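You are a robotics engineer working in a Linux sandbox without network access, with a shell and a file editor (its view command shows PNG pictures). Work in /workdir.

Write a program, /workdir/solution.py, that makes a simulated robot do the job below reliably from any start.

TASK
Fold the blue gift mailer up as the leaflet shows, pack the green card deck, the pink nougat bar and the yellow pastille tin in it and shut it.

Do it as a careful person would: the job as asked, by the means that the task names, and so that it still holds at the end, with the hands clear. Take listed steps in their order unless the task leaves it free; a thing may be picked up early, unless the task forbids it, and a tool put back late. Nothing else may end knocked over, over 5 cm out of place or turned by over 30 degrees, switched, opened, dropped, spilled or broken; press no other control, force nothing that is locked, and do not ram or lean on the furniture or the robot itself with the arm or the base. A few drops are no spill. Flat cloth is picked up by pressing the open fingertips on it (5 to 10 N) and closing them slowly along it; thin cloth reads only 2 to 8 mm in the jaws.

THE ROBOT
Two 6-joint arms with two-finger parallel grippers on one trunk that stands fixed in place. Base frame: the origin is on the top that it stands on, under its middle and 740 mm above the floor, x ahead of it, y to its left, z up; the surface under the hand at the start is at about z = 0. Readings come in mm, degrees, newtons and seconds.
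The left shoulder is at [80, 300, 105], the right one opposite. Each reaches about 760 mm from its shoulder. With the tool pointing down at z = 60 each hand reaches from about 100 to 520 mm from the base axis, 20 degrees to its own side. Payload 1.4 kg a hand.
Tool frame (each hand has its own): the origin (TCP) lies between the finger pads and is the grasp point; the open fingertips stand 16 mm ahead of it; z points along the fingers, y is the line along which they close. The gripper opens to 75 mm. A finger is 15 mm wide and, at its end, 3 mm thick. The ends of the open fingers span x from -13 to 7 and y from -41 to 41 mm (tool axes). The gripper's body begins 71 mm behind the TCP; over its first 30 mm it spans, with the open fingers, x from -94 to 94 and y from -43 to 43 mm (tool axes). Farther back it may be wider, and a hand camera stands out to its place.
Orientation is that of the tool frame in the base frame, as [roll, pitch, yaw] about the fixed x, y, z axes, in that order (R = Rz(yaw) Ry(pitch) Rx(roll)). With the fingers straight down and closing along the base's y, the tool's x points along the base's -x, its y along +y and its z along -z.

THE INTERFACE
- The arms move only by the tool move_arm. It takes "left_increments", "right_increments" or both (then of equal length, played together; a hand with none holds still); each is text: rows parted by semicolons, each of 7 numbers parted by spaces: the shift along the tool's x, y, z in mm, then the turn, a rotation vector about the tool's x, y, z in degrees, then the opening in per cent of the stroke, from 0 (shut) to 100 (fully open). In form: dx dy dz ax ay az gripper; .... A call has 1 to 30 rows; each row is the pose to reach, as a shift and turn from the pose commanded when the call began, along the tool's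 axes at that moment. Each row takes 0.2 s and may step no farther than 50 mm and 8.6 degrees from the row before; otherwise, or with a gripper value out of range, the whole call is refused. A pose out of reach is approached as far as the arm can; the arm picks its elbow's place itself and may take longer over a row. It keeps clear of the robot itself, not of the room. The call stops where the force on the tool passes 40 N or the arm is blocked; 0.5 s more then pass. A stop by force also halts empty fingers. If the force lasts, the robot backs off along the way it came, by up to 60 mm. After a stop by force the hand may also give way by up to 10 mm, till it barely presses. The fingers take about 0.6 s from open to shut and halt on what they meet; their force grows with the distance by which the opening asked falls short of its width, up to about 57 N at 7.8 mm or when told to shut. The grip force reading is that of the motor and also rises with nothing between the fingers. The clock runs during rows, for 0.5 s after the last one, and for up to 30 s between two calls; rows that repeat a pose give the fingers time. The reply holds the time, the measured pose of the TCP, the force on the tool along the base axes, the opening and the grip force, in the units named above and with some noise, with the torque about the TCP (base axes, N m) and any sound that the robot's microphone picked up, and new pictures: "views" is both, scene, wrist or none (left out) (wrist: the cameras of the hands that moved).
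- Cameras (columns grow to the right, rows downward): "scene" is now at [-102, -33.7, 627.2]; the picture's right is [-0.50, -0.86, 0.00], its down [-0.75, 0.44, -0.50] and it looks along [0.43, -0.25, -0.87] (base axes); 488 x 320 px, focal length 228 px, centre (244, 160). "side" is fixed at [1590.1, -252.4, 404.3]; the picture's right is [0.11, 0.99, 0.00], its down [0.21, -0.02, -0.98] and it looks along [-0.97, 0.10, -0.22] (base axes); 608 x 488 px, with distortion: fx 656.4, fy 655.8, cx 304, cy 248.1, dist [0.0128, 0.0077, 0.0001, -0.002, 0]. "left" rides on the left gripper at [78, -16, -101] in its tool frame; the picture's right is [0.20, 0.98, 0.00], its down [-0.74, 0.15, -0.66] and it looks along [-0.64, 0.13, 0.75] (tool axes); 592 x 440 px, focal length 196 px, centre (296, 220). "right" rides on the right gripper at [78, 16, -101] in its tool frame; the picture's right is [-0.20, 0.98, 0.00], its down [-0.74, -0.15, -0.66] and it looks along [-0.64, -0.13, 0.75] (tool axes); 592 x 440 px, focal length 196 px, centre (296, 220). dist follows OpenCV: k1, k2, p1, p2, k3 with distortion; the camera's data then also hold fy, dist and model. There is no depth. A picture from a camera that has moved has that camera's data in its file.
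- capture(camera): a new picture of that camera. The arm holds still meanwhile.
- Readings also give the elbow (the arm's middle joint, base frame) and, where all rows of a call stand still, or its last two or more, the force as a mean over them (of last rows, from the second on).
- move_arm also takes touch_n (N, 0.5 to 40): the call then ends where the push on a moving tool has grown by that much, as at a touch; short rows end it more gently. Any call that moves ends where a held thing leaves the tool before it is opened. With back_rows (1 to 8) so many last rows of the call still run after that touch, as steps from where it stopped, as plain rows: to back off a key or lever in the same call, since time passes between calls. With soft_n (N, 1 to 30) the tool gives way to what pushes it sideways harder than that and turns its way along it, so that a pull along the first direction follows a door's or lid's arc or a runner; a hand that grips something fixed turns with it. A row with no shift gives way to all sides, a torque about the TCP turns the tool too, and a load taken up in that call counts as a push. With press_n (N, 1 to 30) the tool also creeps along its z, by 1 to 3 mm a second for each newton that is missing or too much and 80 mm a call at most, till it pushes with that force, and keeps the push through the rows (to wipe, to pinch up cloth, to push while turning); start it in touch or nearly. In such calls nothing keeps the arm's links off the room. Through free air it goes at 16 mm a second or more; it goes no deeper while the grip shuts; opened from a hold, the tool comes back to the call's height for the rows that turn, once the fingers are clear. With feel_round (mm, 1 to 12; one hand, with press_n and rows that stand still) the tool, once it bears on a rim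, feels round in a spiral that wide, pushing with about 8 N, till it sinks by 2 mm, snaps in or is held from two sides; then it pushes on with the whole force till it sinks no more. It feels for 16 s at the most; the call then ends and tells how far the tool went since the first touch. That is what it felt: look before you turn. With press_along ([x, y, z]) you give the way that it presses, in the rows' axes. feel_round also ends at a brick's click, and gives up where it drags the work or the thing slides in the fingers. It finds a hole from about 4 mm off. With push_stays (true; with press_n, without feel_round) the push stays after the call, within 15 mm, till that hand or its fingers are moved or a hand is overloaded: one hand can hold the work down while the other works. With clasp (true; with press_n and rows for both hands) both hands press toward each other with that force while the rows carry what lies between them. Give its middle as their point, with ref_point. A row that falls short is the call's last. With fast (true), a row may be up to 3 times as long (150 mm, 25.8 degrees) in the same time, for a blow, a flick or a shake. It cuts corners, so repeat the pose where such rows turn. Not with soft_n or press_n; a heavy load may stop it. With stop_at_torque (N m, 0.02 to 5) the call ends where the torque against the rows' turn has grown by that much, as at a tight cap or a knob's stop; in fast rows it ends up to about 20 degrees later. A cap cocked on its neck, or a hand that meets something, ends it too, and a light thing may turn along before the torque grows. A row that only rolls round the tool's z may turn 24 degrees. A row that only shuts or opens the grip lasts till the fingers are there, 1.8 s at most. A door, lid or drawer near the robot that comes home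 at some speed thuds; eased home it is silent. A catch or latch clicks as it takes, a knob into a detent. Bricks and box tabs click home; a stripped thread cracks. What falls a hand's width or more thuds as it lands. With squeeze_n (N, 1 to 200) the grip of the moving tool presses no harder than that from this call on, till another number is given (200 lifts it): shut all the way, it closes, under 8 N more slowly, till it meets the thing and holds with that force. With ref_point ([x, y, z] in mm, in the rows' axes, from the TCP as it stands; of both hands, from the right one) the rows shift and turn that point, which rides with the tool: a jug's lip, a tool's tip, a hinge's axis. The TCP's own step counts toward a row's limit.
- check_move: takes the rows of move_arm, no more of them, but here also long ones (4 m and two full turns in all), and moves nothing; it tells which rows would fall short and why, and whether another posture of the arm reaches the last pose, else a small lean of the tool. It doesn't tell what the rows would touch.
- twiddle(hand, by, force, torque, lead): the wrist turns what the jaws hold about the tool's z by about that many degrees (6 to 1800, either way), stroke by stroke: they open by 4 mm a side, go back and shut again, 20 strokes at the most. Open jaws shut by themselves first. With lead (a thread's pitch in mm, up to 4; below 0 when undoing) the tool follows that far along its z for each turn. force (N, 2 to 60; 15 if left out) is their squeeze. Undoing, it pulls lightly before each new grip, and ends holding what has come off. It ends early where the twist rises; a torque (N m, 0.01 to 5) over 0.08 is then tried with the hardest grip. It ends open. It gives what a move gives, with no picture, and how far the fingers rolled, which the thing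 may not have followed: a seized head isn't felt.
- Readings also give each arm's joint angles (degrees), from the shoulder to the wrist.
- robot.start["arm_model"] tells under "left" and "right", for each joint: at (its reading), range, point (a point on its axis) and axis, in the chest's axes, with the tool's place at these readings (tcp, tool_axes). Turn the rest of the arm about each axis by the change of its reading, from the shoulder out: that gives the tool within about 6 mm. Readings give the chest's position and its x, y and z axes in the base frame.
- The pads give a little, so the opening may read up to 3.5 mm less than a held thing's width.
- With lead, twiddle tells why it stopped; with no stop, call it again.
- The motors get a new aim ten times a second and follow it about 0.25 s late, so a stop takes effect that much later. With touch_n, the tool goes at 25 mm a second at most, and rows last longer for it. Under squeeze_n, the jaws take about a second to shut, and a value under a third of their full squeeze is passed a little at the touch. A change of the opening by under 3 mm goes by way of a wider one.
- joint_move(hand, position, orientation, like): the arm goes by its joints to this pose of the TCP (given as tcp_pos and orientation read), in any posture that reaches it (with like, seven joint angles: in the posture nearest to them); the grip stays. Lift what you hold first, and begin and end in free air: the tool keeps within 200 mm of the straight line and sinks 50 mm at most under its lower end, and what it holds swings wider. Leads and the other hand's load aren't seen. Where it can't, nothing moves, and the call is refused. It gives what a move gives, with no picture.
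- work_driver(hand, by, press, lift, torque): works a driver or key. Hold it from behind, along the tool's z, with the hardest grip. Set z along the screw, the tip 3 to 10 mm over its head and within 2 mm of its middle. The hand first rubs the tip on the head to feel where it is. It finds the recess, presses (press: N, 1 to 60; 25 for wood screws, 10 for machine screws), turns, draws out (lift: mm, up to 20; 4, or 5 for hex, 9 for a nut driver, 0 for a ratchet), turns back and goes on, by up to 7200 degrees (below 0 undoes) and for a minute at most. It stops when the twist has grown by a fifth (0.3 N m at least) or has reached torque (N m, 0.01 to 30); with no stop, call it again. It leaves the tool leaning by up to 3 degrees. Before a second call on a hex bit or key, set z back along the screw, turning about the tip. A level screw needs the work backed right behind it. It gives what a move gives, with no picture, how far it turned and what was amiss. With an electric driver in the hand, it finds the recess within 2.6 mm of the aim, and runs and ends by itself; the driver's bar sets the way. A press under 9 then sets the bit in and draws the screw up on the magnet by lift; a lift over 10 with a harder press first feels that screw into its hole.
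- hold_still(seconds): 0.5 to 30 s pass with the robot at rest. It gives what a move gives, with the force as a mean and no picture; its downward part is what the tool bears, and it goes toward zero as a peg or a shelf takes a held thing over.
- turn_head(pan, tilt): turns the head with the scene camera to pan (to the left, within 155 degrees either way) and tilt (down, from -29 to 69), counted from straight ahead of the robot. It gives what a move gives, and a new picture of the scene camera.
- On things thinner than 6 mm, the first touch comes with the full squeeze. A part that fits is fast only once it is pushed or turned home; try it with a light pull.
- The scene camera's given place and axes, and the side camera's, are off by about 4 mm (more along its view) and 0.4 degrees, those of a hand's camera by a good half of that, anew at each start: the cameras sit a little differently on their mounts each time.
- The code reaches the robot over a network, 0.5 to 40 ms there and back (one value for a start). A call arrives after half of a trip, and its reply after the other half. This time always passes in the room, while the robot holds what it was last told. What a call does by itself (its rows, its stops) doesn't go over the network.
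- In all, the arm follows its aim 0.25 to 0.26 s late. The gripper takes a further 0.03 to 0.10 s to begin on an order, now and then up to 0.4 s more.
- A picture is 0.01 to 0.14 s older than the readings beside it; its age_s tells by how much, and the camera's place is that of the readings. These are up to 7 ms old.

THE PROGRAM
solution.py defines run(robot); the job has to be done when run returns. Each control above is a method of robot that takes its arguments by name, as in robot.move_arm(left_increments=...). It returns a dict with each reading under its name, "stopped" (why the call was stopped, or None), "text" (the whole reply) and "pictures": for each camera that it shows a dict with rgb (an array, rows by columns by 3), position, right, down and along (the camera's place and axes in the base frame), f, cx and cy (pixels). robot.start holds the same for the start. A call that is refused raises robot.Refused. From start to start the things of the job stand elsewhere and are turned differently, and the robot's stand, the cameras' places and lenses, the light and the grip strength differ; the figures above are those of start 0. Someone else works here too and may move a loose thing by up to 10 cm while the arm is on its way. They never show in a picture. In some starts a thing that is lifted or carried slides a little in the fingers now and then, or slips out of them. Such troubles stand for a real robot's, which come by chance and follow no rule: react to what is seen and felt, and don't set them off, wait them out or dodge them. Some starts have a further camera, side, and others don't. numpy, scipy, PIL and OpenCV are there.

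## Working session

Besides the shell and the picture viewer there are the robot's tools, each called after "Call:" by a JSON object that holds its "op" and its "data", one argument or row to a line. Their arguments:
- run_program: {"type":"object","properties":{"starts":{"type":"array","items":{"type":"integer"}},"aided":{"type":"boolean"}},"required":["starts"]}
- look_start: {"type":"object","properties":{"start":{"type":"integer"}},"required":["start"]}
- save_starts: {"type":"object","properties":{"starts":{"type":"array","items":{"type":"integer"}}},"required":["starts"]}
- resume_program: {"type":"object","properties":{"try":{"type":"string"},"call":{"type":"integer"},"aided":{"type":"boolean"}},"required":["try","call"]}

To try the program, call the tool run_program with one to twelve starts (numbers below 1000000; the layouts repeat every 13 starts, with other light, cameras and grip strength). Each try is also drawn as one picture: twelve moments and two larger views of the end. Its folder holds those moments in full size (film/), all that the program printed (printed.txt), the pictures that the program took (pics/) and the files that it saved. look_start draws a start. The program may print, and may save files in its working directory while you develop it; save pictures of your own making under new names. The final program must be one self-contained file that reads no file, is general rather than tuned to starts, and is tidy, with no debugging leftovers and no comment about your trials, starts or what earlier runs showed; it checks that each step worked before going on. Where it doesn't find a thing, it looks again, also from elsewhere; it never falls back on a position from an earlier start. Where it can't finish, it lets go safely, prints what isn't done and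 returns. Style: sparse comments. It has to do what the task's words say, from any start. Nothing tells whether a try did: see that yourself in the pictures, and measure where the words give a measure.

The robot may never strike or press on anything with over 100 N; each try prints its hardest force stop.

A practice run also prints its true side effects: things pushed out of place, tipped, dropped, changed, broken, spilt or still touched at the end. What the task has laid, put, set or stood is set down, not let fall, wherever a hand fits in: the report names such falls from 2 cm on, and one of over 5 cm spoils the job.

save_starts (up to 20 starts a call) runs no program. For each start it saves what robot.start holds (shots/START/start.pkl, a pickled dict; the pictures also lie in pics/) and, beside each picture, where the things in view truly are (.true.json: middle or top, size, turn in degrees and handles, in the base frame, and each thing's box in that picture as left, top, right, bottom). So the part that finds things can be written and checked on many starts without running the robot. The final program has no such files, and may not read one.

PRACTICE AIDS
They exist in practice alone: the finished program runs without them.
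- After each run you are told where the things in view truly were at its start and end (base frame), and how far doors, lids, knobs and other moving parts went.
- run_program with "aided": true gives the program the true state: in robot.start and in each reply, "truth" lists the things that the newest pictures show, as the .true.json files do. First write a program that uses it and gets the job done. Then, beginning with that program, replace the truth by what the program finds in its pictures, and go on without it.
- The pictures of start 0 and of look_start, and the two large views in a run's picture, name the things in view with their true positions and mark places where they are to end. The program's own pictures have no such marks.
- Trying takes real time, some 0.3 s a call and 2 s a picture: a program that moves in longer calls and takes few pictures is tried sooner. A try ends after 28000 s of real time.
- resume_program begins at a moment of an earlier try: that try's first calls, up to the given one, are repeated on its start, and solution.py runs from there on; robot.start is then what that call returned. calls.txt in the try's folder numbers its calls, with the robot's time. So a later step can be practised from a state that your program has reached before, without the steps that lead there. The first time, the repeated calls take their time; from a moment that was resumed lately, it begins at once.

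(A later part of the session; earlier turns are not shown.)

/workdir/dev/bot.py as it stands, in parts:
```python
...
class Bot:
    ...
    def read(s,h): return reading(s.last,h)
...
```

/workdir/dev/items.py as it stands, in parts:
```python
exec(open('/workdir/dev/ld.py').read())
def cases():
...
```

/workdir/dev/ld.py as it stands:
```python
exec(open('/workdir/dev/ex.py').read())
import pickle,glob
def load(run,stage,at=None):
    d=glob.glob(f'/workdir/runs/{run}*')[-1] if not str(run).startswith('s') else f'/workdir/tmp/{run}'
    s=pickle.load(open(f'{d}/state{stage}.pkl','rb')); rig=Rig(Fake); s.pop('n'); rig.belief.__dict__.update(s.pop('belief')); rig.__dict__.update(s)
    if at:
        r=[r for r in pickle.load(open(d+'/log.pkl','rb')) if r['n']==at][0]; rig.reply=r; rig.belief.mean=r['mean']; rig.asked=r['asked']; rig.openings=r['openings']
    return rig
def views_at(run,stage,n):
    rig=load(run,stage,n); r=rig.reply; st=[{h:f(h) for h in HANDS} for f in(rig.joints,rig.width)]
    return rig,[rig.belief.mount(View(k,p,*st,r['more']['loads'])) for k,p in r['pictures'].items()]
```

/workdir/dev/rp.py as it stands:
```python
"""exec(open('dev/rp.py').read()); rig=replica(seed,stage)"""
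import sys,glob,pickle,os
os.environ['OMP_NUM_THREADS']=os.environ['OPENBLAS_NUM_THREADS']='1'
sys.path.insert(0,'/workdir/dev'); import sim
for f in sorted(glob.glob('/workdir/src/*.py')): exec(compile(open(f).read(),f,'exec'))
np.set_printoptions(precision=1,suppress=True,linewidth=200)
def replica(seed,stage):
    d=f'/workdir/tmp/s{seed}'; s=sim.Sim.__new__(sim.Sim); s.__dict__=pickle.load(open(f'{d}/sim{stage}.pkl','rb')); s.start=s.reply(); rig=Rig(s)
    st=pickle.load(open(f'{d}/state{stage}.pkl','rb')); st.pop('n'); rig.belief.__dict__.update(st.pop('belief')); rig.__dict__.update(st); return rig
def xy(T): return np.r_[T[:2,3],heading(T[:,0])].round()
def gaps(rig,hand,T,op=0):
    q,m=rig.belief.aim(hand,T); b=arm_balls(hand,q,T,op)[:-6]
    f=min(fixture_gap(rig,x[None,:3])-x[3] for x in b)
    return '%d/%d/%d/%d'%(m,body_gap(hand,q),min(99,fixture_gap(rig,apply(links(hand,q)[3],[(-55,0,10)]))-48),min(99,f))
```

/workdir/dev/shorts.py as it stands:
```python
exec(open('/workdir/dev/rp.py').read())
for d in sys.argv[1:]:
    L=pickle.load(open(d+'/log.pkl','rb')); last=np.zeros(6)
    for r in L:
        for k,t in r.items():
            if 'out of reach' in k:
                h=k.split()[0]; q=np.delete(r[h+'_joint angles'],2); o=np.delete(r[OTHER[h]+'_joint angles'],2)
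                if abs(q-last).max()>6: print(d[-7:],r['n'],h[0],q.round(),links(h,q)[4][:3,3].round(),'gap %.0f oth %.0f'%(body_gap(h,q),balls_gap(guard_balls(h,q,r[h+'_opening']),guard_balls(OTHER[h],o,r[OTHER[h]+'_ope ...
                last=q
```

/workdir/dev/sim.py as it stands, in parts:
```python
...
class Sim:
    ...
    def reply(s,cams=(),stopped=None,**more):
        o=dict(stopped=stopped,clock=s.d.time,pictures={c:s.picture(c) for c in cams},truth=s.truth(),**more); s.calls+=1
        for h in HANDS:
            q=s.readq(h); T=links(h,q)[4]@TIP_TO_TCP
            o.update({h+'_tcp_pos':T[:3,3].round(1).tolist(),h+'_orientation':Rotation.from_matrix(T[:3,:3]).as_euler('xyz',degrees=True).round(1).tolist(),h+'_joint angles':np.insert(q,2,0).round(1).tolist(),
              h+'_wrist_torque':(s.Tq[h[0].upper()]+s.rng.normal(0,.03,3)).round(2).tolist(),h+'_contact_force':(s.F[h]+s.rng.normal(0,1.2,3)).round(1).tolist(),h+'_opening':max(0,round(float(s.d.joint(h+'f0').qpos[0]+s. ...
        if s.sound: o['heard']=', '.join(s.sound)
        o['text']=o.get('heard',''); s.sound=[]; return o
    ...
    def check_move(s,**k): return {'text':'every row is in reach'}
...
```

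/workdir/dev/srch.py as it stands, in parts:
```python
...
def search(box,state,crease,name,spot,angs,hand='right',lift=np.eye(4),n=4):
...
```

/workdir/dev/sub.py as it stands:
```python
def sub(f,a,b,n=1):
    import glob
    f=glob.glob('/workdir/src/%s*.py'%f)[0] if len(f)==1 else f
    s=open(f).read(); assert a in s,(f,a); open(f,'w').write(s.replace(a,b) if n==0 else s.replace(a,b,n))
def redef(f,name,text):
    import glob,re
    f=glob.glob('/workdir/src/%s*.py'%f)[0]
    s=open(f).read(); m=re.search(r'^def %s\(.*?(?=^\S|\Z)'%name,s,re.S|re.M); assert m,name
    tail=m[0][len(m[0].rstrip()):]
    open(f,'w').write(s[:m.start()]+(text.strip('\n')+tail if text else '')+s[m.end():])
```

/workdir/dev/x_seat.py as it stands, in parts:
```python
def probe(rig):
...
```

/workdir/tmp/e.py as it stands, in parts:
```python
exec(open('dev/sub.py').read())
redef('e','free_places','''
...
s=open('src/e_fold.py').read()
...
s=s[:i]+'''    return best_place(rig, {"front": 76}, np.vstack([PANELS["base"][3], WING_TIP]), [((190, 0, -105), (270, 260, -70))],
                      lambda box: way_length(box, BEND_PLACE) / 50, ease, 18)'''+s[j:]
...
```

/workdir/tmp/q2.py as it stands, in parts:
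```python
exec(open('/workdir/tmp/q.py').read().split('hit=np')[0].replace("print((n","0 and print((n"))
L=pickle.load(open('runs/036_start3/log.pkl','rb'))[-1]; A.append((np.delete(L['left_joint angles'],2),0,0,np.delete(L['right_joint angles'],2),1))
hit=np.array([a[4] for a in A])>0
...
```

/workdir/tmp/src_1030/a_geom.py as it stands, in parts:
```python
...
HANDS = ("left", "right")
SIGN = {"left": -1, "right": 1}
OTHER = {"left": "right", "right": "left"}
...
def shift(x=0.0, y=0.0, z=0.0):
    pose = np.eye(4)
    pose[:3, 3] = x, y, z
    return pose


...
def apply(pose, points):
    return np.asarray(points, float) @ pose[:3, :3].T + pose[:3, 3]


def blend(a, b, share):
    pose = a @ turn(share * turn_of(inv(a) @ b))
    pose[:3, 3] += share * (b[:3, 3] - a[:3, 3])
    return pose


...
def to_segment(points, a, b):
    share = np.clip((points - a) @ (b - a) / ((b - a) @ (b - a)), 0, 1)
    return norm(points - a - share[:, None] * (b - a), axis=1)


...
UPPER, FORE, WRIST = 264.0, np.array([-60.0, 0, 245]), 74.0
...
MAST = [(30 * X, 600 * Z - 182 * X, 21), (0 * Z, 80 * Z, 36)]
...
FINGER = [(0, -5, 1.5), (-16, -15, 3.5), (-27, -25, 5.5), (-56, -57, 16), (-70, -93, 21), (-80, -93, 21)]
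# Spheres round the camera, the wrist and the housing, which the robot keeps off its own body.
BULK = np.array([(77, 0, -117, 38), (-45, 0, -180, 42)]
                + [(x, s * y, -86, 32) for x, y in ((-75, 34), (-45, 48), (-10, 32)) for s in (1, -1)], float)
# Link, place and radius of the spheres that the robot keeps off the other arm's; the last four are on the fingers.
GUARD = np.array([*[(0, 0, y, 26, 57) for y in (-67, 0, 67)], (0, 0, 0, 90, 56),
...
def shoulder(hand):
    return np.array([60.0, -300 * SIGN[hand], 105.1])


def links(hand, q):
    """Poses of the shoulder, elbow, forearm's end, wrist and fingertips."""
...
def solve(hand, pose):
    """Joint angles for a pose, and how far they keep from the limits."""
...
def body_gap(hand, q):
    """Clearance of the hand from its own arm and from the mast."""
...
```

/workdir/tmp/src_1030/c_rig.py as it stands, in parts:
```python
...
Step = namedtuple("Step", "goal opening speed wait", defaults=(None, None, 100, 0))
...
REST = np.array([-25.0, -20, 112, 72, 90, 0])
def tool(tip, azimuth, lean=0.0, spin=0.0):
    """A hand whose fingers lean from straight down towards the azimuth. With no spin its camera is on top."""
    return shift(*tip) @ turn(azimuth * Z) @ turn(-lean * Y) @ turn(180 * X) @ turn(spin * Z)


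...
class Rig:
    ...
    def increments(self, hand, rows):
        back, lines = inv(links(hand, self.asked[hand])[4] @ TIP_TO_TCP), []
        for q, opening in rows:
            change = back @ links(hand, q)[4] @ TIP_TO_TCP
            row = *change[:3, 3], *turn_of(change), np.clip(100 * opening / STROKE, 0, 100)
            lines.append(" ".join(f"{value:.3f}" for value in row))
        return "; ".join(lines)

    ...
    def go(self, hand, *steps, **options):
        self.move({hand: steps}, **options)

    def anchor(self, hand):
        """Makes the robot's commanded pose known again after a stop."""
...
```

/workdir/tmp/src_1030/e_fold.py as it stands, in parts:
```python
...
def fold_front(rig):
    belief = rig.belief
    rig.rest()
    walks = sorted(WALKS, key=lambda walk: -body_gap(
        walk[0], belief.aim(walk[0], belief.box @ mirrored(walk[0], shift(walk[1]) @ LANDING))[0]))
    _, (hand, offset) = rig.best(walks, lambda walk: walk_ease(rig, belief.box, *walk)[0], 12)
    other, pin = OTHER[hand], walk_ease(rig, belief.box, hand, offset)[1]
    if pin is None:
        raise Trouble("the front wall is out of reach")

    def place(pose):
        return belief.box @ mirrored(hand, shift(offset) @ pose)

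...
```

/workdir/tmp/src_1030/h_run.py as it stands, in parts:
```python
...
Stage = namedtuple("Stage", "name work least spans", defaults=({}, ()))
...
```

```bash
cd /workdir && cut -c1-240 dev/x_arms2.py; cat > tmp/t.py <<'E'
exec(open('/workdir/dev/ld.py').read())
L={r['n']:r for r in pickle.load(open('runs/081_start41/log.pkl','rb'))}
for n in (168,170,173,175,178,180):
    q=np.delete(L[n]['left_joint angles'],2); hand='left'; chain=links(hand,q)
    balls, sizes = np.vstack([apply(chain[4], BULK[:, :3]), apply(chain[3], 48 * X)]), np.r_[BULK[:, 3], 54]
    foot = shoulder(hand) * [1, 1, 0.1]
    bars = [(chain[0][:3, 3], chain[1][:3, 3], 36), (foot, shoulder(hand), 54), (foot - 100 * Y, foot + 100 * Y, 47), *MAST]
    g=np.array([(to_segment(balls, a, b) - sizes - radius) for a, b, radius in bars])
    print(n,q,chain[4][:3,3],g.min(1),g.argmin(1),apply(chain[4],[(77,0,-117),(78,-16,-117)]).ravel())
for f in glob.glob('runs/*/probe*.pkl'):
    P=pickle.load(open(f,'rb')); print(f,len(P),str(P[0] if isinstance(P,list) else P)[:150].replace('\n',' '))
E
python tmp/t.py
```

```text
def probe_arms(rig):
    import pickle
    rng, D = np.random.default_rng(1), []
    def bulk(h, q):
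        P = links(h, q)[4]
        return np.vstack([guard_balls(h, q), arm_balls(h, q, P, 0)[::1], [[*(shoulder(h) * [1, 1, 0] + p), 50] for p in ((0, -100, 10), (0, 0, 10), (0, 100, 10), (0, 0, 100))]])
    try:
        start = np.array([35., -5, 90, 85, 90, 0]); rig.go("right", Step(start, 0, 200)); rig.anchor("right")
        for ql in [REST, REST, [21, 22, 109, 55, 61, -5], [19, 36, 80, 46, 89, 1], [-10, 30, 90, 50, 90, 0], [30, -40, 160, 10, 60, -20], [45, 10, 120, 45, 90, 0], [-45, 10, 100, 60, 90, 0]]:
            ql = np.array(ql, float); rig.go("left", Step(REST, 0, 200), Step(ql - [0, 6, 4, 0, 0, 0], 0, 200)); ql = rig.asked["left"]; n = 0; B = bulk("left", ql)
            gap = lambda T: balls_gap(B, bulk("right", solve("right", T)[0]))
            for _ in range(9000):
                target = B[rng.integers(-18, -1), :3]
                P = tool([*(target[:2] + rng.uniform((-40, -330), (220, -100))), rng.uniform(10, 160)], rng.normal(80, 50), rng.uniform(0, 45) ** 2 / 45, rng.uniform(0, 360))
                q, m = solve("right", P)
                if m < 3 or body_gap("right", q) < 10 or min(gap(blend(links("right", start)[4], P, s)) for s in (.5, .75, 1)) < 40: continue
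                u = (target - P[:3, 3]) * [1, 1, 0]; u /= norm(u)
                d = next((d for d in range(0, 250, 8) if gap(shift(*d * u) @ P) < 45), None)
                if d is None: continue
                sol = [solve("right", shift(*(d + 3.5 * i) * u) @ P) for i in range(29)]
                if min(m for _, m in sol) < 2 or min(body_gap("right", q) for q, _ in sol) < 8: continue
                qs = [q] + [q for q, _ in sol]
                r = rig.robot.check_move(right_increments=rig.increments("right", [(q, 0) for q in qs]))
                D.append((rig.joints("left"), qs, r["text"])); n += 1
                if n >= 70: break
    finally:
        pickle.dump(D, open("probe.pkl", "wb"))
STAGES = [Stage("probe", probe_arms)]
168 [ 64.8 -38.1 150.5  32.5  85.6 -22.7] [156.8 102.   40.7] [14.  13.2 29.6 94.3 82.9] [0 0 0 3 5] [139.  230.6  93.5 123.3 230.3  90.3]
170 [ 64.7 -38.2 150.5  32.7  85.6 -22.7] [156.9 102.8  40.7] [13.4 12.6 29.6 94.7 83.4] [0 0 0 3 5] [138.9 231.3  93.6 123.2 231.   90.5]
173 [ 64.7 -38.2 150.6  32.7  85.6 -22.7] [156.7 103.3  40.1] [13.1 12.3 29.2 94.6 83.4] [0 0 0 3 5] [138.7 231.6  93.2 123.  231.3  90.1]
175 [ 64.4 -39.9 148.9  34.7  85.4 -23. ] [158.  102.2  52.9] [12.9 12.8 37.  98.9 88.4] [0 0 0 3 5] [139.6 231.7 102.9 123.9 231.4  99.6]
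178 [ 64.4 -39.9 148.8  34.7  85.4 -23. ] [158.2 101.8  53.5] [13.2 13.2 37.4 99.  88.5] [0 0 0 3 5] [139.7 231.4 103.4 124.1 231.1 100. ]
180 [ 64.4 -39.9 148.8  34.7  85.4 -23. ] [158.2 101.8  53.5] [13.2 13.2 37.4 99.  88.5] [0 0 0 3 5] [139.7 231.4 103.4 124.1 231.1 100. ]
runs/016_start3/probe2.pkl 256 (('down', -60, -150, -90), 'right', [array([[   1. ,    0. ,    0. ,  -60. ],        [  -0. ,   -1. ,    0.2, -150. ],        [   0. ,   -0.2,   -1. ,
runs/037_start0/probe.pkl 420 (array([ 54.7,  14.2,  82.9,  74.6,  84.2, -34.8]), array([ 54.7,  14.3,  82.7,  74.8,  84.2, -34.9]), 0, 0, [array([  -2.5,  -14.6,   94.5,   82.7,  
runs/012_start4/probe.pkl 145 ('right', {'left': (array([254.3, 300. , 163.5]), array([[-0.9,  0. ,  0.3],        [ 0. ,  1. ,  0. ],        [-0.3,  0. , -0.9]])), 'right': (array(
runs/012_start11/probe.pkl 145 ('right', {'left': (array([254.3, 300. , 163.5]), array([[-0.9,  0. ,  0.3],        [ 0. ,  1. ,  0. ],        [-0.3,  0. , -0.9]])), 'right': (array(
runs/024_start3/probe.pkl 245 (array([-24.9, -20. , 111.9,  72. ,  90.3,   0.3]), 0, [array([101.5,  19. ,  89. ,  28.2, 167. ,  59.8]), array([101.5,  19.5,  88.4,  28.1, 167. ,  
runs/012_start12/probe.pkl 145 ('right', {'left': (array([254.3, 300. , 163.5]), array([[-0.9,  0. ,  0.3],        [ 0. ,  1. ,  0. ],        [-0.3,  0. , -0.9]])), 'right': (array(
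runs/080_start39/probe.pkl 560 (array([-25. , -26.1, 108.2,  72.1,  89.9,   0. ]), [array([ 53. ,   3.8, 116.5,  48.6,  49.6,   7.6]), array([77.2, 21.5, 96.4, 34.1, 57.9, 36. ]), a
runs/041_start3/probe.pkl 118 (array([ 57.1, -41.8, 150.1,  33.7,  68.9, -41.3]), [array([ 73. , -11.9, 145. ,  10.4, 126.5,  -5.2]), array([ 73. , -11. , 144. ,  11.8, 126.5,  -5.
```

```bash
cd /workdir && cat > dev/x_body.py <<'E'


def probe_body(rig):
    import pickle
    rng, D = np.random.default_rng(int(abs(rig.reply["left_tcp_pos"][2]) * 10)), []
    try:
        for h in HANDS:
            rig.go(OTHER[h], Step(np.r_[rig.asked[OTHER[h]][0], REST[1:]], 0, 200), Step(REST, 0, 200))
            start = np.array([35., 0, 90, 80, 90, 0]); rig.go(h, Step(start, 0, 200)); rig.anchor(h); n = 0
            gap = lambda T: body_gap(h, solve(h, T)[0])
            for _ in range(30000):
                target = shoulder(h) + rng.normal(0, 50, 3) if rng.uniform() < .65 else rng.normal(0, 60, 3)
                lean = rng.uniform(0, 70) * rng.uniform(.5, 1)
                P = tool([rng.uniform(150, 330), -SIGN[h] * rng.uniform(-100, 420), rng.uniform(0, 130)], SIGN[h] * rng.normal(70, 55), lean, rng.uniform(0, 360))
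                q, m = solve(h, P)
                if m < 3 or min(gap(blend(links(h, start)[4], P, s)) for s in (.5, .75, 1)) < 30: continue
                u = (target - P[:3, 3]) * [1, 1, 0]; u /= norm(u)
                d = next((d for d in range(0, 250, 6) if gap(shift(*d * u) @ P) < 32), None)
                if d is None: continue
                sol = list(itertools.takewhile(lambda s: s[1] > 1, [solve(h, shift(*(d + 2.5 * i) * u) @ P) for i in range(29)]))
                if len(sol) < 16: continue
                qs = [q] + [q for q, _ in sol]; op = rng.choice([0, 0, 34, 75])
                r = rig.robot.check_move(**{h + "_increments": rig.increments(h, [(q, op) for q in qs])})
                D.append((h, op, qs, r["text"])); n += 1
                if n >= 170: break
    finally:
        pickle.dump(D, open("probe.pkl", "wb"))
STAGES = [Stage("probe", probe_body)]
E
./mk 0 0 x=dev/x_body.py tries=1
```

```text
(no output)
```

Call:
{"op": "run_program", "data": {
  "starts": [0,5,7],
  "aided": true
}}

```text
start 0: the program ran to its end; ended at 19 s after 346 calls; force stops 0; side effects: none; picture: runs/082_start0/film.png
truly, at the start (base frame, mm): blue gift mailer middle [360.0, -104.0, 2.0], turned 152.0 degrees; green card deck middle [375.0, -514.0, 8.0], turned 117.0 degrees; blue gift mailer inside top [358.0, -108.0, 3.0], turned 152.0 degrees; pink nougat bar middle [83.0, -114.0, 8.0], turned 102.0 degrees; yellow pastille tin middle [129.0, 108.0, 8.0], turned 101.0 degrees; blue gift mailer left lid wing middle [371.0, -314.0, 2.0], turned to 0.0 degrees (shut 90.0, open 0.0); blue gift mailer left back ear middle [418.0, -237.0, 2.0], turned to 0.0 degrees (shut 90.0, open 0.0); blue gift mailer lid middle [275.0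, -262.0, 2.0], turned to -0.0 degrees (shut 90.0, open 0.0); blue gift mailer back wall middle [317.0, -184.0, 2.0], turned to -0.0 degrees (shut 90.0, open 0.0); blue gift mailer left outer wall middle [475.0, -166.0, 2.0], turned to -0.0 degrees (shut 90.0, open 0.0); blue gift mailer left wall top middle [510.0, -185.0, 2.0], turned to 0.0 degrees (shut 90.0, open 0.0); blue gift mailer tuck flap middle [235.0, -337.0, 2.0], turned to -0.0 degrees (shut 90.0, open 0.0); blue gift mailer left inner wall middle [544.0, -204.0, 2.0], turned to 0.0 degrees (shut 90.0, open 0.0); blue gift mailer right lid wing middle [179.0, -210.0, 2.0], turned to 0.0 degrees (shut 90.0, open 0.0); blue gift mailer left front ear middle [503.0, -80.0, 2.0], turned to -0.0 degrees (shut 90.0, open 0.0); blue gift mailer right back ear middle [218.0, -129.0, 2.0], turned to 0.0 degrees (shut 90.0, open 0.0)
truly, at the end (base frame, mm): blue gift mailer middle [360.0, -104.0, 2.0], turned 152.0 degrees; green card deck middle [375.0, -514.0, 8.0], turned 117.0 degrees; blue gift mailer inside top [358.0, -108.0, 3.0], turned 152.0 degrees; pink nougat bar middle [83.0, -114.0, 8.0], turned 102.0 degrees; yellow pastille tin middle [129.0, 108.0, 8.0], turned 101.0 degrees; blue gift mailer back wall middle [317.0, -184.0, 2.0], turned to -0.0 degrees (shut 90.0, open 0.0); blue gift mailer right back ear middle [218.0, -129.0, 2.0], turned to 0.0 degrees (shut 90.0, open 0.0); blue gift mailer lid middle [275.0, -262.0, 2.0], turned to -0.0 degrees (shut 90.0, open 0.0); blue gift mailer right lid wing middle [179.0, -210.0, 2.0], turned to 0.0 degrees (shut 90.0, open 0.0); blue gift mailer right outer wall middle [246.0, -43.0, 2.0], turned to -0.0 degrees (shut 90.0, open 0.0); blue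 gift mailer right wall top middle [211.0, -24.0, 2.0], turned to 0.0 degrees (shut 90.0, open 0.0); blue gift mailer left back ear middle [418.0, -237.0, 2.0], turned to 0.0 degrees (shut 90.0, open 0.0); blue gift mailer right inner wall middle [176.0, -5.0, 2.0], turned to 0.0 degrees (shut 90.0, open 0.0); blue gift mailer front wall middle [403.0, -25.0, 2.0], turned to -0.0 degrees (shut 90.0, open 0.0); blue gift mailer left lid wing middle [371.0, -314.0, 2.0], turned to 0.0 degrees (shut 90.0, open 0.0); blue gift mailer tuck flap middle [235.0, -337.0, 2.0], turned to -0.0 degrees (shut 90.0, open 0.0)
truly, parts that move: blue gift mailer left lid wing turns from 90 (shut) to 0 (open) degrees: 0 at the start, 0 to 0 on the way, 0 at the end; blue gift mailer left back ear turns from 90 (shut) to 0 (open) degrees: 0 at the start, 0 to 0 on the way, 0 at the end; blue gift mailer lid turns from 90 (shut) to 0 (open) degrees: -0 at the start, -0 to -0 on the way, -0 at the end; blue gift mailer back wall turns from 90 (shut) to 0 (open) degrees: -0 at the start, -0 to -0 on the way, -0 at the end; blue gift mailer left outer wall turns from 90 (shut) to 0 (open) degrees: -0 at the start, -0 to -0 on the way, -0 at the end; blue gift mailer left wall top turns from 90 (shut) to 0 (open) degrees: 0 at the start, 0 to 0 on the way, 0 at the end; blue gift mailer tuck flap turns from 90 (shut) to 0 (open) degrees: -0 at the start, -0 to -0 on the way, -0 at the end; blue gift mailer left inner wall turns from 90 (shut) to 0 (open) degrees: 0 at the start, 0 to 0 on the way, 0 at the end

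start 5: the program ran to its end; ended at 22 s after 346 calls; force stops 0; side effects: none; picture: runs/082_start5/film.png
truly, at the start (base frame, mm): blue gift mailer middle [385.0, -266.0, 2.0], turned 123.0 degrees; green card deck middle [439.0, -570.0, 8.0], turned -36.0 degrees; blue gift mailer inside top [382.0, -268.0, 3.0], turned 123.0 degrees; pink nougat bar middle [117.0, -105.0, 8.0], turned -119.0 degrees; yellow pastille tin middle [157.0, 43.0, 8.0], turned 11.0 degrees; blue gift mailer back wall middle [309.0, -316.0, 2.0], turned to -0.0 degrees (shut 90.0, open 0.0); blue gift mailer left outer wall middle [456.0, -375.0, 2.0], turned to -0.0 degrees (shut 90.0, open 0.0); blue gift mailer front wall middle [461.0, -217.0, 2.0], turned to -0.0 degrees (shut 90.0, open 0.0); blue gift mailer left back ear middle [373.0, -410.0, 2.0], turned to 0.0 degrees (shut 90.0, open 0.0); blue gift mailer left front ear middle [522.0, -313.0, 2.0], turned to -0.0 degrees (shut 90.0, open 0.0); blue gift mailer left wall top middle [478.0, -408.0, 2.0], turned to 0.0 degrees (shut 90.0, open 0.0); blue gift mailer right outer wall middle [314.0, -157.0, 2.0], turned to -0.0 degrees (shut 90.0, open 0.0); blue gift mailer right back ear middle [248.0, -219.0, 2.0], turned to 0.0 degrees (shut 90.0, open 0.0); blue gift mailer left inner wall middle [499.0, -441.0, 2.0], turned to 0.0 degrees (shut 90.0, open 0.0); blue gift mailer right front ear middle [397.0, -122.0, 2.0], turned to -0.0 degrees (shut 90.0, open 0.0); blue gift mailer lid middle [235.0, -364.0, 2.0], turned to -0.0 degrees (shut 90.0, open 0.0)
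truly, at the end (base frame, mm): blue gift mailer middle [385.0, -266.0, 2.0], turned 123.0 degrees; green card deck middle [439.0, -570.0, 8.0], turned -36.0 degrees; blue gift mailer inside top [382.0, -268.0, 3.0], turned 123.0 degrees; pink nougat bar middle [117.0, -105.0, 8.0], turned -119.0 degrees; yellow pastille tin middle [157.0, 43.0, 8.0], turned 11.0 degrees; blue gift mailer right wall top middle [292.0, -124.0, 2.0], turned to 0.0 degrees (shut 90.0, open 0.0); blue gift mailer right outer wall middle [314.0, -157.0, 2.0], turned to -0.0 degrees (shut 90.0, open 0.0); blue gift mailer right inner wall middle [271.0, -91.0, 2.0], turned to 0.0 degrees (shut 90.0, open 0.0); blue gift mailer right back ear middle [248.0, -219.0, 2.0], turned to 0.0 degrees (shut 90.0, open 0.0); blue gift mailer right front ear middle [397.0, -122.0, 2.0], turned to -0.0 degrees (shut 90.0, open 0.0); blue gift mailer right lid wing middle [176.0, -272.0, 2.0], turned to 0.0 degrees (shut 90.0, open 0.0); blue gift mailer back wall middle [309.0, -316.0, 2.0], turned to -0.0 degrees (shut 90.0, open 0.0); blue gift mailer front wall middle [461.0, -217.0, 2.0], turned to -0.0 degrees (shut 90.0, open 0.0); blue gift mailer lid middle [235.0, -364.0, 2.0], turned to -0.0 degrees (shut 90.0, open 0.0); blue gift mailer left back ear middle [373.0, -410.0, 2.0], turned to 0.0 degrees (shut 90.0, open 0.0); blue gift mailer tuck flap middle [163.0, -411.0, 2.0], turned to -0.0 degrees (shut 90.0, open 0.0)
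truly, parts that move: blue gift mailer back wall turns from 90 (shut) to 0 (open) degrees: -0 at the start, -0 to -0 on the way, -0 at the end; blue gift mailer left outer wall turns from 90 (shut) to 0 (open) degrees: -0 at the start, -0 to -0 on the way, -0 at the end; blue gift mailer front wall turns from 90 (shut) to 0 (open) degrees: -0 at the start, -0 to -0 on the way, -0 at the end; blue gift mailer left back ear turns from 90 (shut) to 0 (open) degrees: 0 at the start, 0 to 0 on the way, 0 at the end; blue gift mailer left front ear turns from 90 (shut) to 0 (open) degrees: -0 at the start, -0 to -0 on the way, -0 at the end; blue gift mailer left wall top turns from 90 (shut) to 0 (open) degrees: 0 at the start, 0 to 0 on the way, 0 at the end; blue gift mailer right outer wall turns from 90 (shut) to 0 (open) degrees: -0 at the start, -0 to -0 on the way, -0 at the end; blue gift mailer right back ear turns from 90 (shut) to 0 (open) degrees: 0 at the start, 0 to 0 on the way, 0 at the end

start 7: the program ran to its end; ended at 16 s after 346 calls; force stops 0; side effects: none; picture: runs/082_start7/film.png
truly, at the start (base frame, mm): blue gift mailer middle [397.0, -223.0, 2.0], turned 145.0 degrees; green card deck middle [390.0, -536.0, 8.0], turned 82.0 degrees; blue gift mailer inside top [395.0, -226.0, 3.0], turned 145.0 degrees; pink nougat bar middle [107.0, -98.0, 8.0], turned 75.0 degrees; yellow pastille tin middle [108.0, 66.0, 8.0], turned -43.0 degrees; blue gift mailer back wall middle [345.0, -297.0, 2.0], turned to -0.0 degrees (shut 90.0, open 0.0); blue gift mailer left back ear middle [439.0, -362.0, 2.0], turned to 0.0 degrees (shut 90.0, open 0.0); blue gift mailer left outer wall middle [503.0, -298.0, 2.0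], turned to -0.0 degrees (shut 90.0, open 0.0); blue gift mailer lid middle [294.0, -370.0, 2.0], turned to -0.0 degrees (shut 90.0, open 0.0); blue gift mailer left lid wing middle [383.0, -432.0, 2.0], turned to 0.0 degrees (shut 90.0, open 0.0); blue gift mailer left wall top middle [536.0, -321.0, 2.0], turned to 0.0 degrees (shut 90.0, open 0.0); blue gift mailer front wall middle [449.0, -149.0, 2.0], turned to -0.0 degrees (shut 90.0, open 0.0); blue gift mailer right back ear middle [253.0, -230.0, 2.0], turned to 0.0 degrees (shut 90.0, open 0.0); blue gift mailer left front ear middle [542.0, -216.0, 2.0], turned to -0.0 degrees (shut 90.0, open 0.0); blue gift mailer left inner wall middle [568.0, -344.0, 2.0], turned to 0.0 degrees (shut 90.0, open 0.0); blue gift mailer right outer wall middle [291.0, -148.0, 2.0], turned to -0.0 degrees (shut 90.0, open 0.0)
truly, at the end (base frame, mm): blue gift mailer middle [397.0, -223.0, 2.0], turned 145.0 degrees; green card deck middle [390.0, -536.0, 8.0], turned 82.0 degrees; blue gift mailer inside top [395.0, -226.0, 3.0], turned 145.0 degrees; pink nougat bar middle [107.0, -98.0, 8.0], turned 75.0 degrees; yellow pastille tin middle [108.0, 66.0, 8.0], turned -43.0 degrees; blue gift mailer right outer wall middle [291.0, -148.0, 2.0], turned to -0.0 degrees (shut 90.0, open 0.0); blue gift mailer right wall top middle [258.0, -125.0, 2.0], turned to 0.0 degrees (shut 90.0, open 0.0); blue gift mailer right inner wall middle [226.0, -103.0, 2.0], turned to 0.0 degrees (shut 90.0, open 0.0); blue gift mailer right back ear middle [253.0, -230.0, 2.0], turned to 0.0 degrees (shut 90.0, open 0.0); blue gift mailer right front ear middle [355.0, -85.0, 2.0], turned to -0.0 degrees (shut 90.0, open 0.0); blue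 gift mailer back wall middle [345.0, -297.0, 2.0], turned to -0.0 degrees (shut 90.0, open 0.0); blue gift mailer right lid wing middle [205.0, -306.0, 2.0], turned to 0.0 degrees (shut 90.0, open 0.0); blue gift mailer front wall middle [449.0, -149.0, 2.0], turned to -0.0 degrees (shut 90.0, open 0.0); blue gift mailer lid middle [294.0, -370.0, 2.0], turned to -0.0 degrees (shut 90.0, open 0.0); blue gift mailer left back ear middle [439.0, -362.0, 2.0], turned to 0.0 degrees (shut 90.0, open 0.0); blue gift mailer left outer wall middle [503.0, -298.0, 2.0], turned to -0.0 degrees (shut 90.0, open 0.0)
truly, parts that move: blue gift mailer back wall turns from 90 (shut) to 0 (open) degrees: -0 at the start, -0 to -0 on the way, -0 at the end; blue gift mailer left back ear turns from 90 (shut) to 0 (open) degrees: 0 at the start, 0 to 0 on the way, 0 at the end; blue gift mailer left outer wall turns from 90 (shut) to 0 (open) degrees: -0 at the start, -0 to -0 on the way, -0 at the end; blue gift mailer lid turns from 90 (shut) to 0 (open) degrees: -0 at the start, -0 to -0 on the way, -0 at the end; blue gift mailer left lid wing turns from 90 (shut) to 0 (open) degrees: 0 at the start, 0 to 0 on the way, 0 at the end; blue gift mailer left wall top turns from 90 (shut) to 0 (open) degrees: 0 at the start, 0 to 0 on the way, 0 at the end; blue gift mailer front wall turns from 90 (shut) to 0 (open) degrees: -0 at the start, -0 to -0 on the way, -0 at the end; blue gift mailer right back ear turns from 90 (shut) to 0 (open) degrees: 0 at the start, 0 to 0 on the way, 0 at the end
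```

```bash
cd /workdir && cat > dev/bodyfit.py <<'E'
exec(open('/workdir/dev/ld.py').read())
import re
from collections import Counter
D=[];C=Counter()
for f in sorted(glob.glob('/workdir/runs/082*/probe.pkl')):
    for h,op,qs,t in pickle.load(open(f,'rb')):
        m=re.search(r'rows? (\d+)[^:]*: the arm would ([^;]*);',t); C[m[2] if m else t[:60]]+=1
        if m and 'other' in m[2]: qs=qs[:int(m[1])-1]; m=None
        k=int(m[1])-1 if m else len(qs)
        if k>1: D.append((h,op,(qs[k]+qs[k-1])/2 if m else qs[-1],bool(m),m[2] if m else '',f[-14:-10]))
        else: C['early']+=1
def parts(hand,q):
    chain=links(hand,q)
    balls, sizes = np.vstack([apply(chain[4], BULK[:, :3]), apply(chain[3], 48 * X)]), np.r_[BULK[:, 3], 54]
    foot = shoulder(hand) * [1, 1, 0.1]
    bars = [(chain[0][:3, 3], chain[1][:3, 3], 36), (foot, shoulder(hand), 54), (foot - 100 * Y, foot + 100 * Y, 47), *MAST]
    g=np.array([(to_segment(balls, a, b) - sizes - radius) for a, b, radius in bars])
    return np.unravel_index(g.argmin(),g.shape) if g.min()<=body_gap(hand,q)+1e-6 else (9,9)
if __name__=='__main__':
    print(C.most_common(8)); G={}
    for h,op,q,hit,why,f in D:
        if hit: G.setdefault(tuple(map(int,parts(h,q))),[]).append(body_gap(h,q))
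    for k,v in sorted(G.items()): print(k,len(v),np.percentile(v,[0,10,50,90,100]))
E
python dev/bodyfit.py
```

```text
[('every row is in reach', 567), ("meet the robot's body", 448), ('left hand would fall short: row 1, 2, 3, 4, 5, 6, 7, 8, 9, 1', 4), ('right hand would fall short: row 1, 2, 3, 4, 5, 6, 7, 8, 9, ', 1), ('early', 1)]
(0, 0) 94 [-31.9 -18.4  -7.1   3.8  11.5]
(0, 2) 1 [-16. -16. -16. -16. -16.]
(0, 4) 11 [-32.2 -31.  -19.6 -10.4   9.8]
(0, 5) 5 [-26.8 -25.8 -24.2 -15.7 -10.7]
(0, 6) 18 [-12.8 -10.5  -6.3   1.9  11.1]
(0, 7) 20 [-14.5 -13.   -8.2  -5.1   5.2]
(0, 8) 2 [-17.7 -17.2 -14.8 -12.5 -11.9]
(1, 0) 83 [-29.8 -17.8  -3.7   4.1   8.6]
(1, 4) 21 [-33.7 -31.9 -22.5 -15.2   5.9]
(1, 5) 11 [-33.  -30.6 -22.5 -13.9 -12.4]
(1, 6) 19 [-20.9 -18.9 -13.8  -9.1  -4.7]
(1, 7) 29 [-21.2 -17.9 -10.6  -5.8   6.7]
(1, 8) 5 [-23.6 -20.8 -15.5  -9.8  -7.5]
(2, 0) 10 [-35.  -24.2 -11.   -0.7   0.2]
(2, 4) 1 [-17.3 -17.3 -17.3 -17.3 -17.3]
(2, 8) 1 [-10.3 -10.3 -10.3 -10.3 -10.3]
(3, 0) 32 [-28.1 -22.2 -13.4  -1.9   3. ]
(3, 2) 17 [-20.6 -18.8 -11.4   1.1  31. ]
(3, 3) 9 [-18.4 -17.4 -11.4  -5.1  -4.8]
(3, 4) 6 [-28.  -26.5 -20.6   7.3  21.1]
(3, 5) 4 [-21.6 -21.6 -19.9 -17.4 -16.9]
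(3, 6) 1 [-23. -23. -23. -23. -23.]
(3, 7) 8 [-25.8 -25.6 -16.5 -10.8   1. ]
(3, 8) 3 [-21.7 -21.2 -19.4 -19.1 -19. ]
(4, 0) 10 [-21.4 -20.6 -15.1  -4.2  14.1]
(4, 2) 6 [-20.7 -20.6 -13.1  -5.9  -3.7]
(4, 3) 7 [-18.7 -17.5 -12.7 -10.5  -9. ]
(4, 6) 8 [-27.4 -20.2  -8.5   1.7   4.8]
(4, 7) 1 [1.4 1.4 1.4 1.4 1.4]
(9, 9) 4 [-12.7 -12.6 -10.6  -7.   -6.2]
```

```bash
cd /workdir && sed -i 's/+F\[:,f,:3,3\]/+F[:,f][...,:3,3]/' tmp/t.py && time python tmp/t.py 2>&1 | sed 's/np.int64//g' | tail -30; cp tmp/t.py dev/bodyfit2.py
```

```text
[-9.5 -5.2 -2.6 -0.2  2.3  4.2  6.5] [-16.4  -2.6  -0.1]
[(7, 75, 38, -101, -2), (7, 85, 18, -129, 23), (7, 42, 12, -138, 15), (7, -51, 2, -180, 42), (7, -80, 23, -88, 28), (7, -84, -14, -71, 21), (7, -34, 30, -84, 17), (7, -63, -35, -89, 15), (7, -3, 22, -87, 25), (7, -8, -31, -92, 23), (6, 32, -5, 19, 37), (6, -73, 9, 1, 30), (5, 0, 0, 8, 44), (7, -4, -2, -15, 20)] [ 31 184   4   3  26  13  12  11  50  46   2   7   0  60]
[(3, 5, -5, 30, -40, 12, 257, 33), (3, -10, -6, -1, -1, 1, -2, 38), (1, -8, 3, 13, 12, -5, 72, 38), (1, 6, -74, 30, 10, 76, 41, 24), (0, 32, 6, 1, -181, -15, 600, 11), (0, 9, -3, 34, -12, -1, 73, 34)] [117 181   7  27  76  41]
('left', (0), array([ 25.3, -11.8, 135.9,  80.2,  63.4, -56.1])) 7.0 ((0), (0))
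('left', (0), array([-14.6, -38.1, 158.2,  41.6,  54.7, -56.1])) 6.0 ((1), (3))
real	0m21.774s
user	0m18.061s
sys	0m3.711s
```

```bash
cd /workdir && python - <<'E'
s=open('tmp/t.py').read()
s=s.replace("for T in(3,.5): x=least_squares(res,x,","lo=np.full(len(x),-np.inf); lo[3:4*len(HB):4]=10; lo[4*len(HB)+6::7]=10\nfor T in(3,.5): x=least_squares(res,x,bounds=(lo,np.inf),")
s=s.replace("(5,0,0,8,44),","")
open('tmp/t.py','w').write(s)
E
python tmp/t.py 2>&1 | sed 's/np.int64//g' | tail -30; grep -n "BULK\|MAST\|to_segment" src/*.py dev/sim.py | cut -c1-170; sed -n 80,86p src/a_geom.py;  python dev/shorts.py runs/079* | grep -v other | cut -c1-110 | head -5; grep -n body_gap dev/sim.py | cut -c1-300
```

```text
[-9.  -5.7 -2.8 -0.3  2.3  4.1  8.7] [-13.9  -2.8  -0.3]
[(7, 85, 17, -127, 22), (7, 65, 14, -130, 15), (7, 31, 8, -139, 18), (7, -45, 0, -170, 38), (7, -79, 20, -90, 30), (7, -86, -16, -63, 14), (7, -34, 20, -86, 26), (7, -59, -32, -88, 16), (7, -1, 25, -84, 20), (7, -5, -35, -89, 17), (6, 38, -3, 21, 32), (6, -57, -9, 25, 43), (7, -4, -2, -12, 18)] [211   3   3   0  28  11  14  12  46  45   1  11  64]
[(3, 0, -6, 36, -50, 20, 255, 38), (3, -2, -2, 12, -3, 1, -5, 40), (1, 1, 8, 12, 15, -7, 69, 36), (1, 6, -73, 28, 11, 76, 39, 25), (0, 30, 3, 0, -183, -8, 600, 14), (0, 12, -1, 35, -12, 0, 82, 32)] [ 92 205   6  29  73  44]
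('left', (0), array([ 25.3, -11.8, 135.9,  80.2,  63.4, -56.1])) 9.0 ((12), (3))
('left', (0), array([-51. , -13.6, 149. ,  66.1,  76.8,  77.8])) 6.0 ((5), (3))
('left', (0), array([-14.6, -38.1, 158.2,  41.6,  54.7, -56.1])) 8.0 ((0), (3))
src/a_geom.py:83:def to_segment(points, a, b):
src/a_geom.py:96:MAST = [(30 * X, 600 * Z - 182 * X, 21), (0 * Z, 80 * Z, 36)]
src/a_geom.py:100:BULK = np.array([(77, 0, -117, 38), (-45, 0, -180, 42)]
src/a_geom.py:149:    balls, sizes = np.vstack([apply(chain[4], BULK[:, :3]), apply(chain[3], 48 * X)]), np.r_[BULK[:, 3], 54]
src/a_geom.py:151:    bars = [(chain[0][:3, 3], chain[1][:3, 3], 36), (foot, shoulder(hand), 54), (foot - 100 * Y, foot + 100 * Y, 47), *MAST]
src/a_geom.py:153:    return min(to_segment(wrist, *MAST[0][:2]).min() - 66,
src/a_geom.py:154:               *[(to_segment(balls, a, b) - sizes - radius).min() for a, b, radius in bars])
    return np.array(list(itertools.product(xs, ys, zs)), float)


def to_segment(points, a, b):
    share = np.clip((points - a) @ (b - a) / ((b - a) @ (b - a)), 0, 1)
    return norm(points - a - share[:, None] * (b - a), axis=1)

start39 33 l [119. -12. 126.  65.  88. -53.] [ -5. 120.  61.] gap -6 oth 249 [-25. -20. 112.  72.  90.  -0.] m
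start41 63 r [ 92.  45.  63.  72.  89. -59.] [ 78. 136.  17.] gap 51 oth 6 [ 21.  22. 109.  55.  61.  -5.] mee
start49 88 r [ 93.  49.  53.  81.  91. -76.] [ 82. 149.  32.] gap 56 oth -7 [ -1.  11. 129.  48.  52. -16.] me
189:                if mg<0 or body_gap(h,q)<-6 or gg<2: more[h+' hand out of reach, approached as far as the arm can']=f'row {i+1} q {q} gap {body_gap(h,q):.0f} other {gg:.0f}'; continue
```

```bash
cd /workdir && python - <<'E'
import re,glob
exec(open('dev/sub.py').read())
sub('a','MAST = [(30 * X, 600 * Z - 182 * X, 21), (0 * Z, 80 * Z, 36)]\n','')
s=open('src/a_geom.py').read(); i=s.index('# Spheres round the camera'); j=s.index('# Link, place and radius')
s=s[:i]+'''# Spheres on the right hand and wrist, and the bars that the robot keeps them off: upper arm, foot and mast.
HAND_BULK = np.array([(85, 17, -127, 22), (65, 14, -130, 15), (31, 8, -139, 18), (-45, 0, -170, 38), (-79, 20, -90, 30),
                      (-86, -16, -63, 14), (-34, 20, -86, 26), (-59, -32, -88, 16), (-1, 25, -84, 20),
                      (-5, -35, -89, 17), (-4, -2, -12, 18)])
WRIST_BULK = np.array([(38, -3, 21, 32), (-57, -9, 25, 43), (0, 0, -WRIST, 46)])
BARS = np.array([(0, -6, 36, -50, 20, 255, 38), (-2, -2, 12, -3, 1, -5, 40), (61, -292, 12, 75, -307, 69, 36),
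                 (66, -373, 28, 71, -224, 39, 25), (30, 3, 0, -183, -8, 600, 14), (12, -1, 35, -12, 0, 82, 32)], float)
'''+s[j:]
open('src/a_geom.py','w').write(s)
redef('a','to_segment','')
redef('a','body_gap','''def body_gap(q):
    """Clearance of a hand from its own arm and from the mast."""
    chain, ends = links("right", q), BARS[:, :6].reshape(-1, 2, 3)
    a, b = np.vstack([apply(chain[0], ends[:2]), ends[2:]]).swapaxes(0, 1)
    balls = np.vstack([apply(chain[4], HAND_BULK[:, :3]), apply(chain[3], WRIST_BULK[:, :3])])[:, None] - a
    shares = np.clip((balls * (b - a)).sum(2) / ((b - a) ** 2).sum(1), 0, 1)
    gaps = (norm(balls - shares[..., None] * (b - a), axis=2) - BARS[:, 6]).min(1)
    return (gaps - np.r_[HAND_BULK[:, 3], WRIST_BULK[:, 3]]).min() - 6
''')
sub('e','''-body_gap(
        walk[0], belief.aim''','''-body_gap(
        belief.aim''')
for f in glob.glob('src/*.py')+['dev/sim.py','dev/rp.py','dev/shorts.py']:
    s=open(f).read(); t=re.sub(r'body_gap\((hand|h), ?','body_gap(',s)
    if t!=s: open(f,'w').write(t)
E
grep -n "body_gap" src/*.py dev/shorts.py | cut -c1-140; grep -n "^def apply" -A3 src/a_geom.py; sed -n '/^class Belief/,/def contour/p' src/b_see.py
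```

```text
src/a_geom.py:144:def body_gap(q):
src/c_rig.py:124:            return np.array([2 * margin - 2, body_gap(q), min(99, self.wrist_gap(hand, q) - 4)])
src/c_rig.py:218:            return min(things.min(), balls_gap(balls, theirs) / berth, 2 * body_gap(q) + 4, outreach - 50,
src/c_rig.py:273:            least = min(least, 2 * margin, clearance(q) if clearance and margin > 0 else 2 * body_gap(q) + 4)
src/e_fold.py:90:    walks = sorted(WALKS, key=lambda walk: -body_gap(
dev/shorts.py:8:                if abs(q-last).max()>6: print(d[-7:],r['n'],h[0],q.round(),links(h,q)[4][:3,3].round(),'gap %.0f oth %.0f'%(
69:def apply(pose, points):
70-    return np.asarray(points, float) @ pose[:3, :3].T + pose[:3, 3]
71-
72-
class Belief:
    """Kalman estimate of the errors of arms and cameras, the mailer's place and its crease angles."""

    def __init__(self):
        spread = np.r_[ARM_SPREAD, ARM_SPREAD, HEAD_SPREAD, 10, 10, 3, [0.1] * len(CREASES)]
        self.mean, self.cov = np.zeros(len(spread)), np.diag(spread ** 2)
        self.greys = {name: [] for name in PART}

    @property
    def box(self):
        return planar(*self.mean[PLACE])

    @property
    def angles(self):
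        return dict(zip(CREASES, self.mean[ANGLES]))

    def panels(self, changes=None):
        return fold({**self.angles, **(changes or {})}, self.box)

    def assume(self, index, value, spread):
        self.mean[index] = value
        self.cov[index], self.cov[:, index] = 0, 0
        self.cov[index, index] = spread ** 2

    def expect(self, crease, angle, spread):
        self.assume(ANGLES.start + CREASES.index(crease), angle, spread)

    def expect_box(self, pose, spread):
        for i, value in enumerate((*pose[:2, 3], heading(pose[:, 0]))):
            self.assume(PLACE.start + i, value, spread if i < 2 else spread / 2.5)

    def hand(self, hand, q, errors=None):
        """Where a hand truly is when its joints read q."""
        e = self.mean[PART[hand]] if errors is None else errors
        fore = sin(q[1] + q[2] - 14)
        load = np.r_[0, e[12:15] * [sin(q[1]) + 0.6 * fore, fore, sin(q[1:4].sum())], 0, 0]
        tip = links(hand, q + e[:6] + e[6:12] * np.radians(q - [50, 0, 120, 40, 90, 0]) + load)[4]
        return shift(*e[15:18]) @ turn(e[18:21], shoulder(hand)) @ tip @ twist(e[21:27])

    def reading(self, hand, pose):
        """The pose that a hand reads when it truly is at this one."""
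        asked = pose
        for _ in range(3):
            q, _ = solve(hand, asked)
            asked = links(hand, q)[4] @ inv(self.hand(hand, q)) @ pose
        return asked

    def aim(self, hand, pose):
        return solve(hand, self.reading(hand, pose))

    def camera(self, view, errors):
        if view.name == "scene":
            return view.given @ twist(errors)
        q = view.joints[view.name]
        return self.hand(view.name, q, errors) @ inv(links(view.name, q)[4]) @ view.given @ twist(errors[27:])

    def camera_slopes(self, view):
        errors = self.mean[PART[view.name]]
        back = inv(self.camera(view, errors))
        moves = [back @ self.camera(view, errors + step) for step in 0.01 * np.eye(len(errors))]
        return np.array([[*m[:3, 3], *np.degrees([m[2, 1], m[0, 2], m[1, 0]])] for m in moves]).T / 0.01

    def mount(self, view):
        """Gives a view its corrected pose and the mask of what the robot hides."""
        view.pose = self.camera(view, self.mean[PART[view.name]])
        shapes = []
        for hand in HANDS:
            q = view.joints[hand]
            tip = self.hand(hand, q)
            parts = hand_shapes(hand, view.openings[hand])
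            shapes += [apply(tip, part) for part in (parts[:-2] if hand == view.name else parts)]
            if hand in view.loads:
                shapes.append(apply(tip, cuboid((-0.7, 0.5), (-0.55, 0.55), (-1.5, 1.5)) * ITEMS[view.loads[hand]]))
            shapes += [part + self.mean[PART[hand]][15:18] for part in arm_shapes(hand, q)]
        shapes.append(cuboid((-50, 45), (-45, 45), (0, 15)))
        margin = 3 if view.name == "scene" else 11
        view.hidden = cv2.dilate(view.cover(shapes), np.ones((margin, margin), np.uint8))
        colours, seen = view.colours_at(GRID[40:120:2, 70:230:2], view.rgb)
        seen &= (colours.min(-1) > 70) & (colours.max(-1) < np.minimum(1.3 * colours.min(-1), 253))
        if seen.sum() > 100:
            self.greys[view.name].append(np.median(colours[seen] / colours[seen].mean(1, keepdims=True), 0))
        view.balance(np.median(self.greys[view.name] or [np.ones(3)], 0))
        return view

    def contour(self, view):
```

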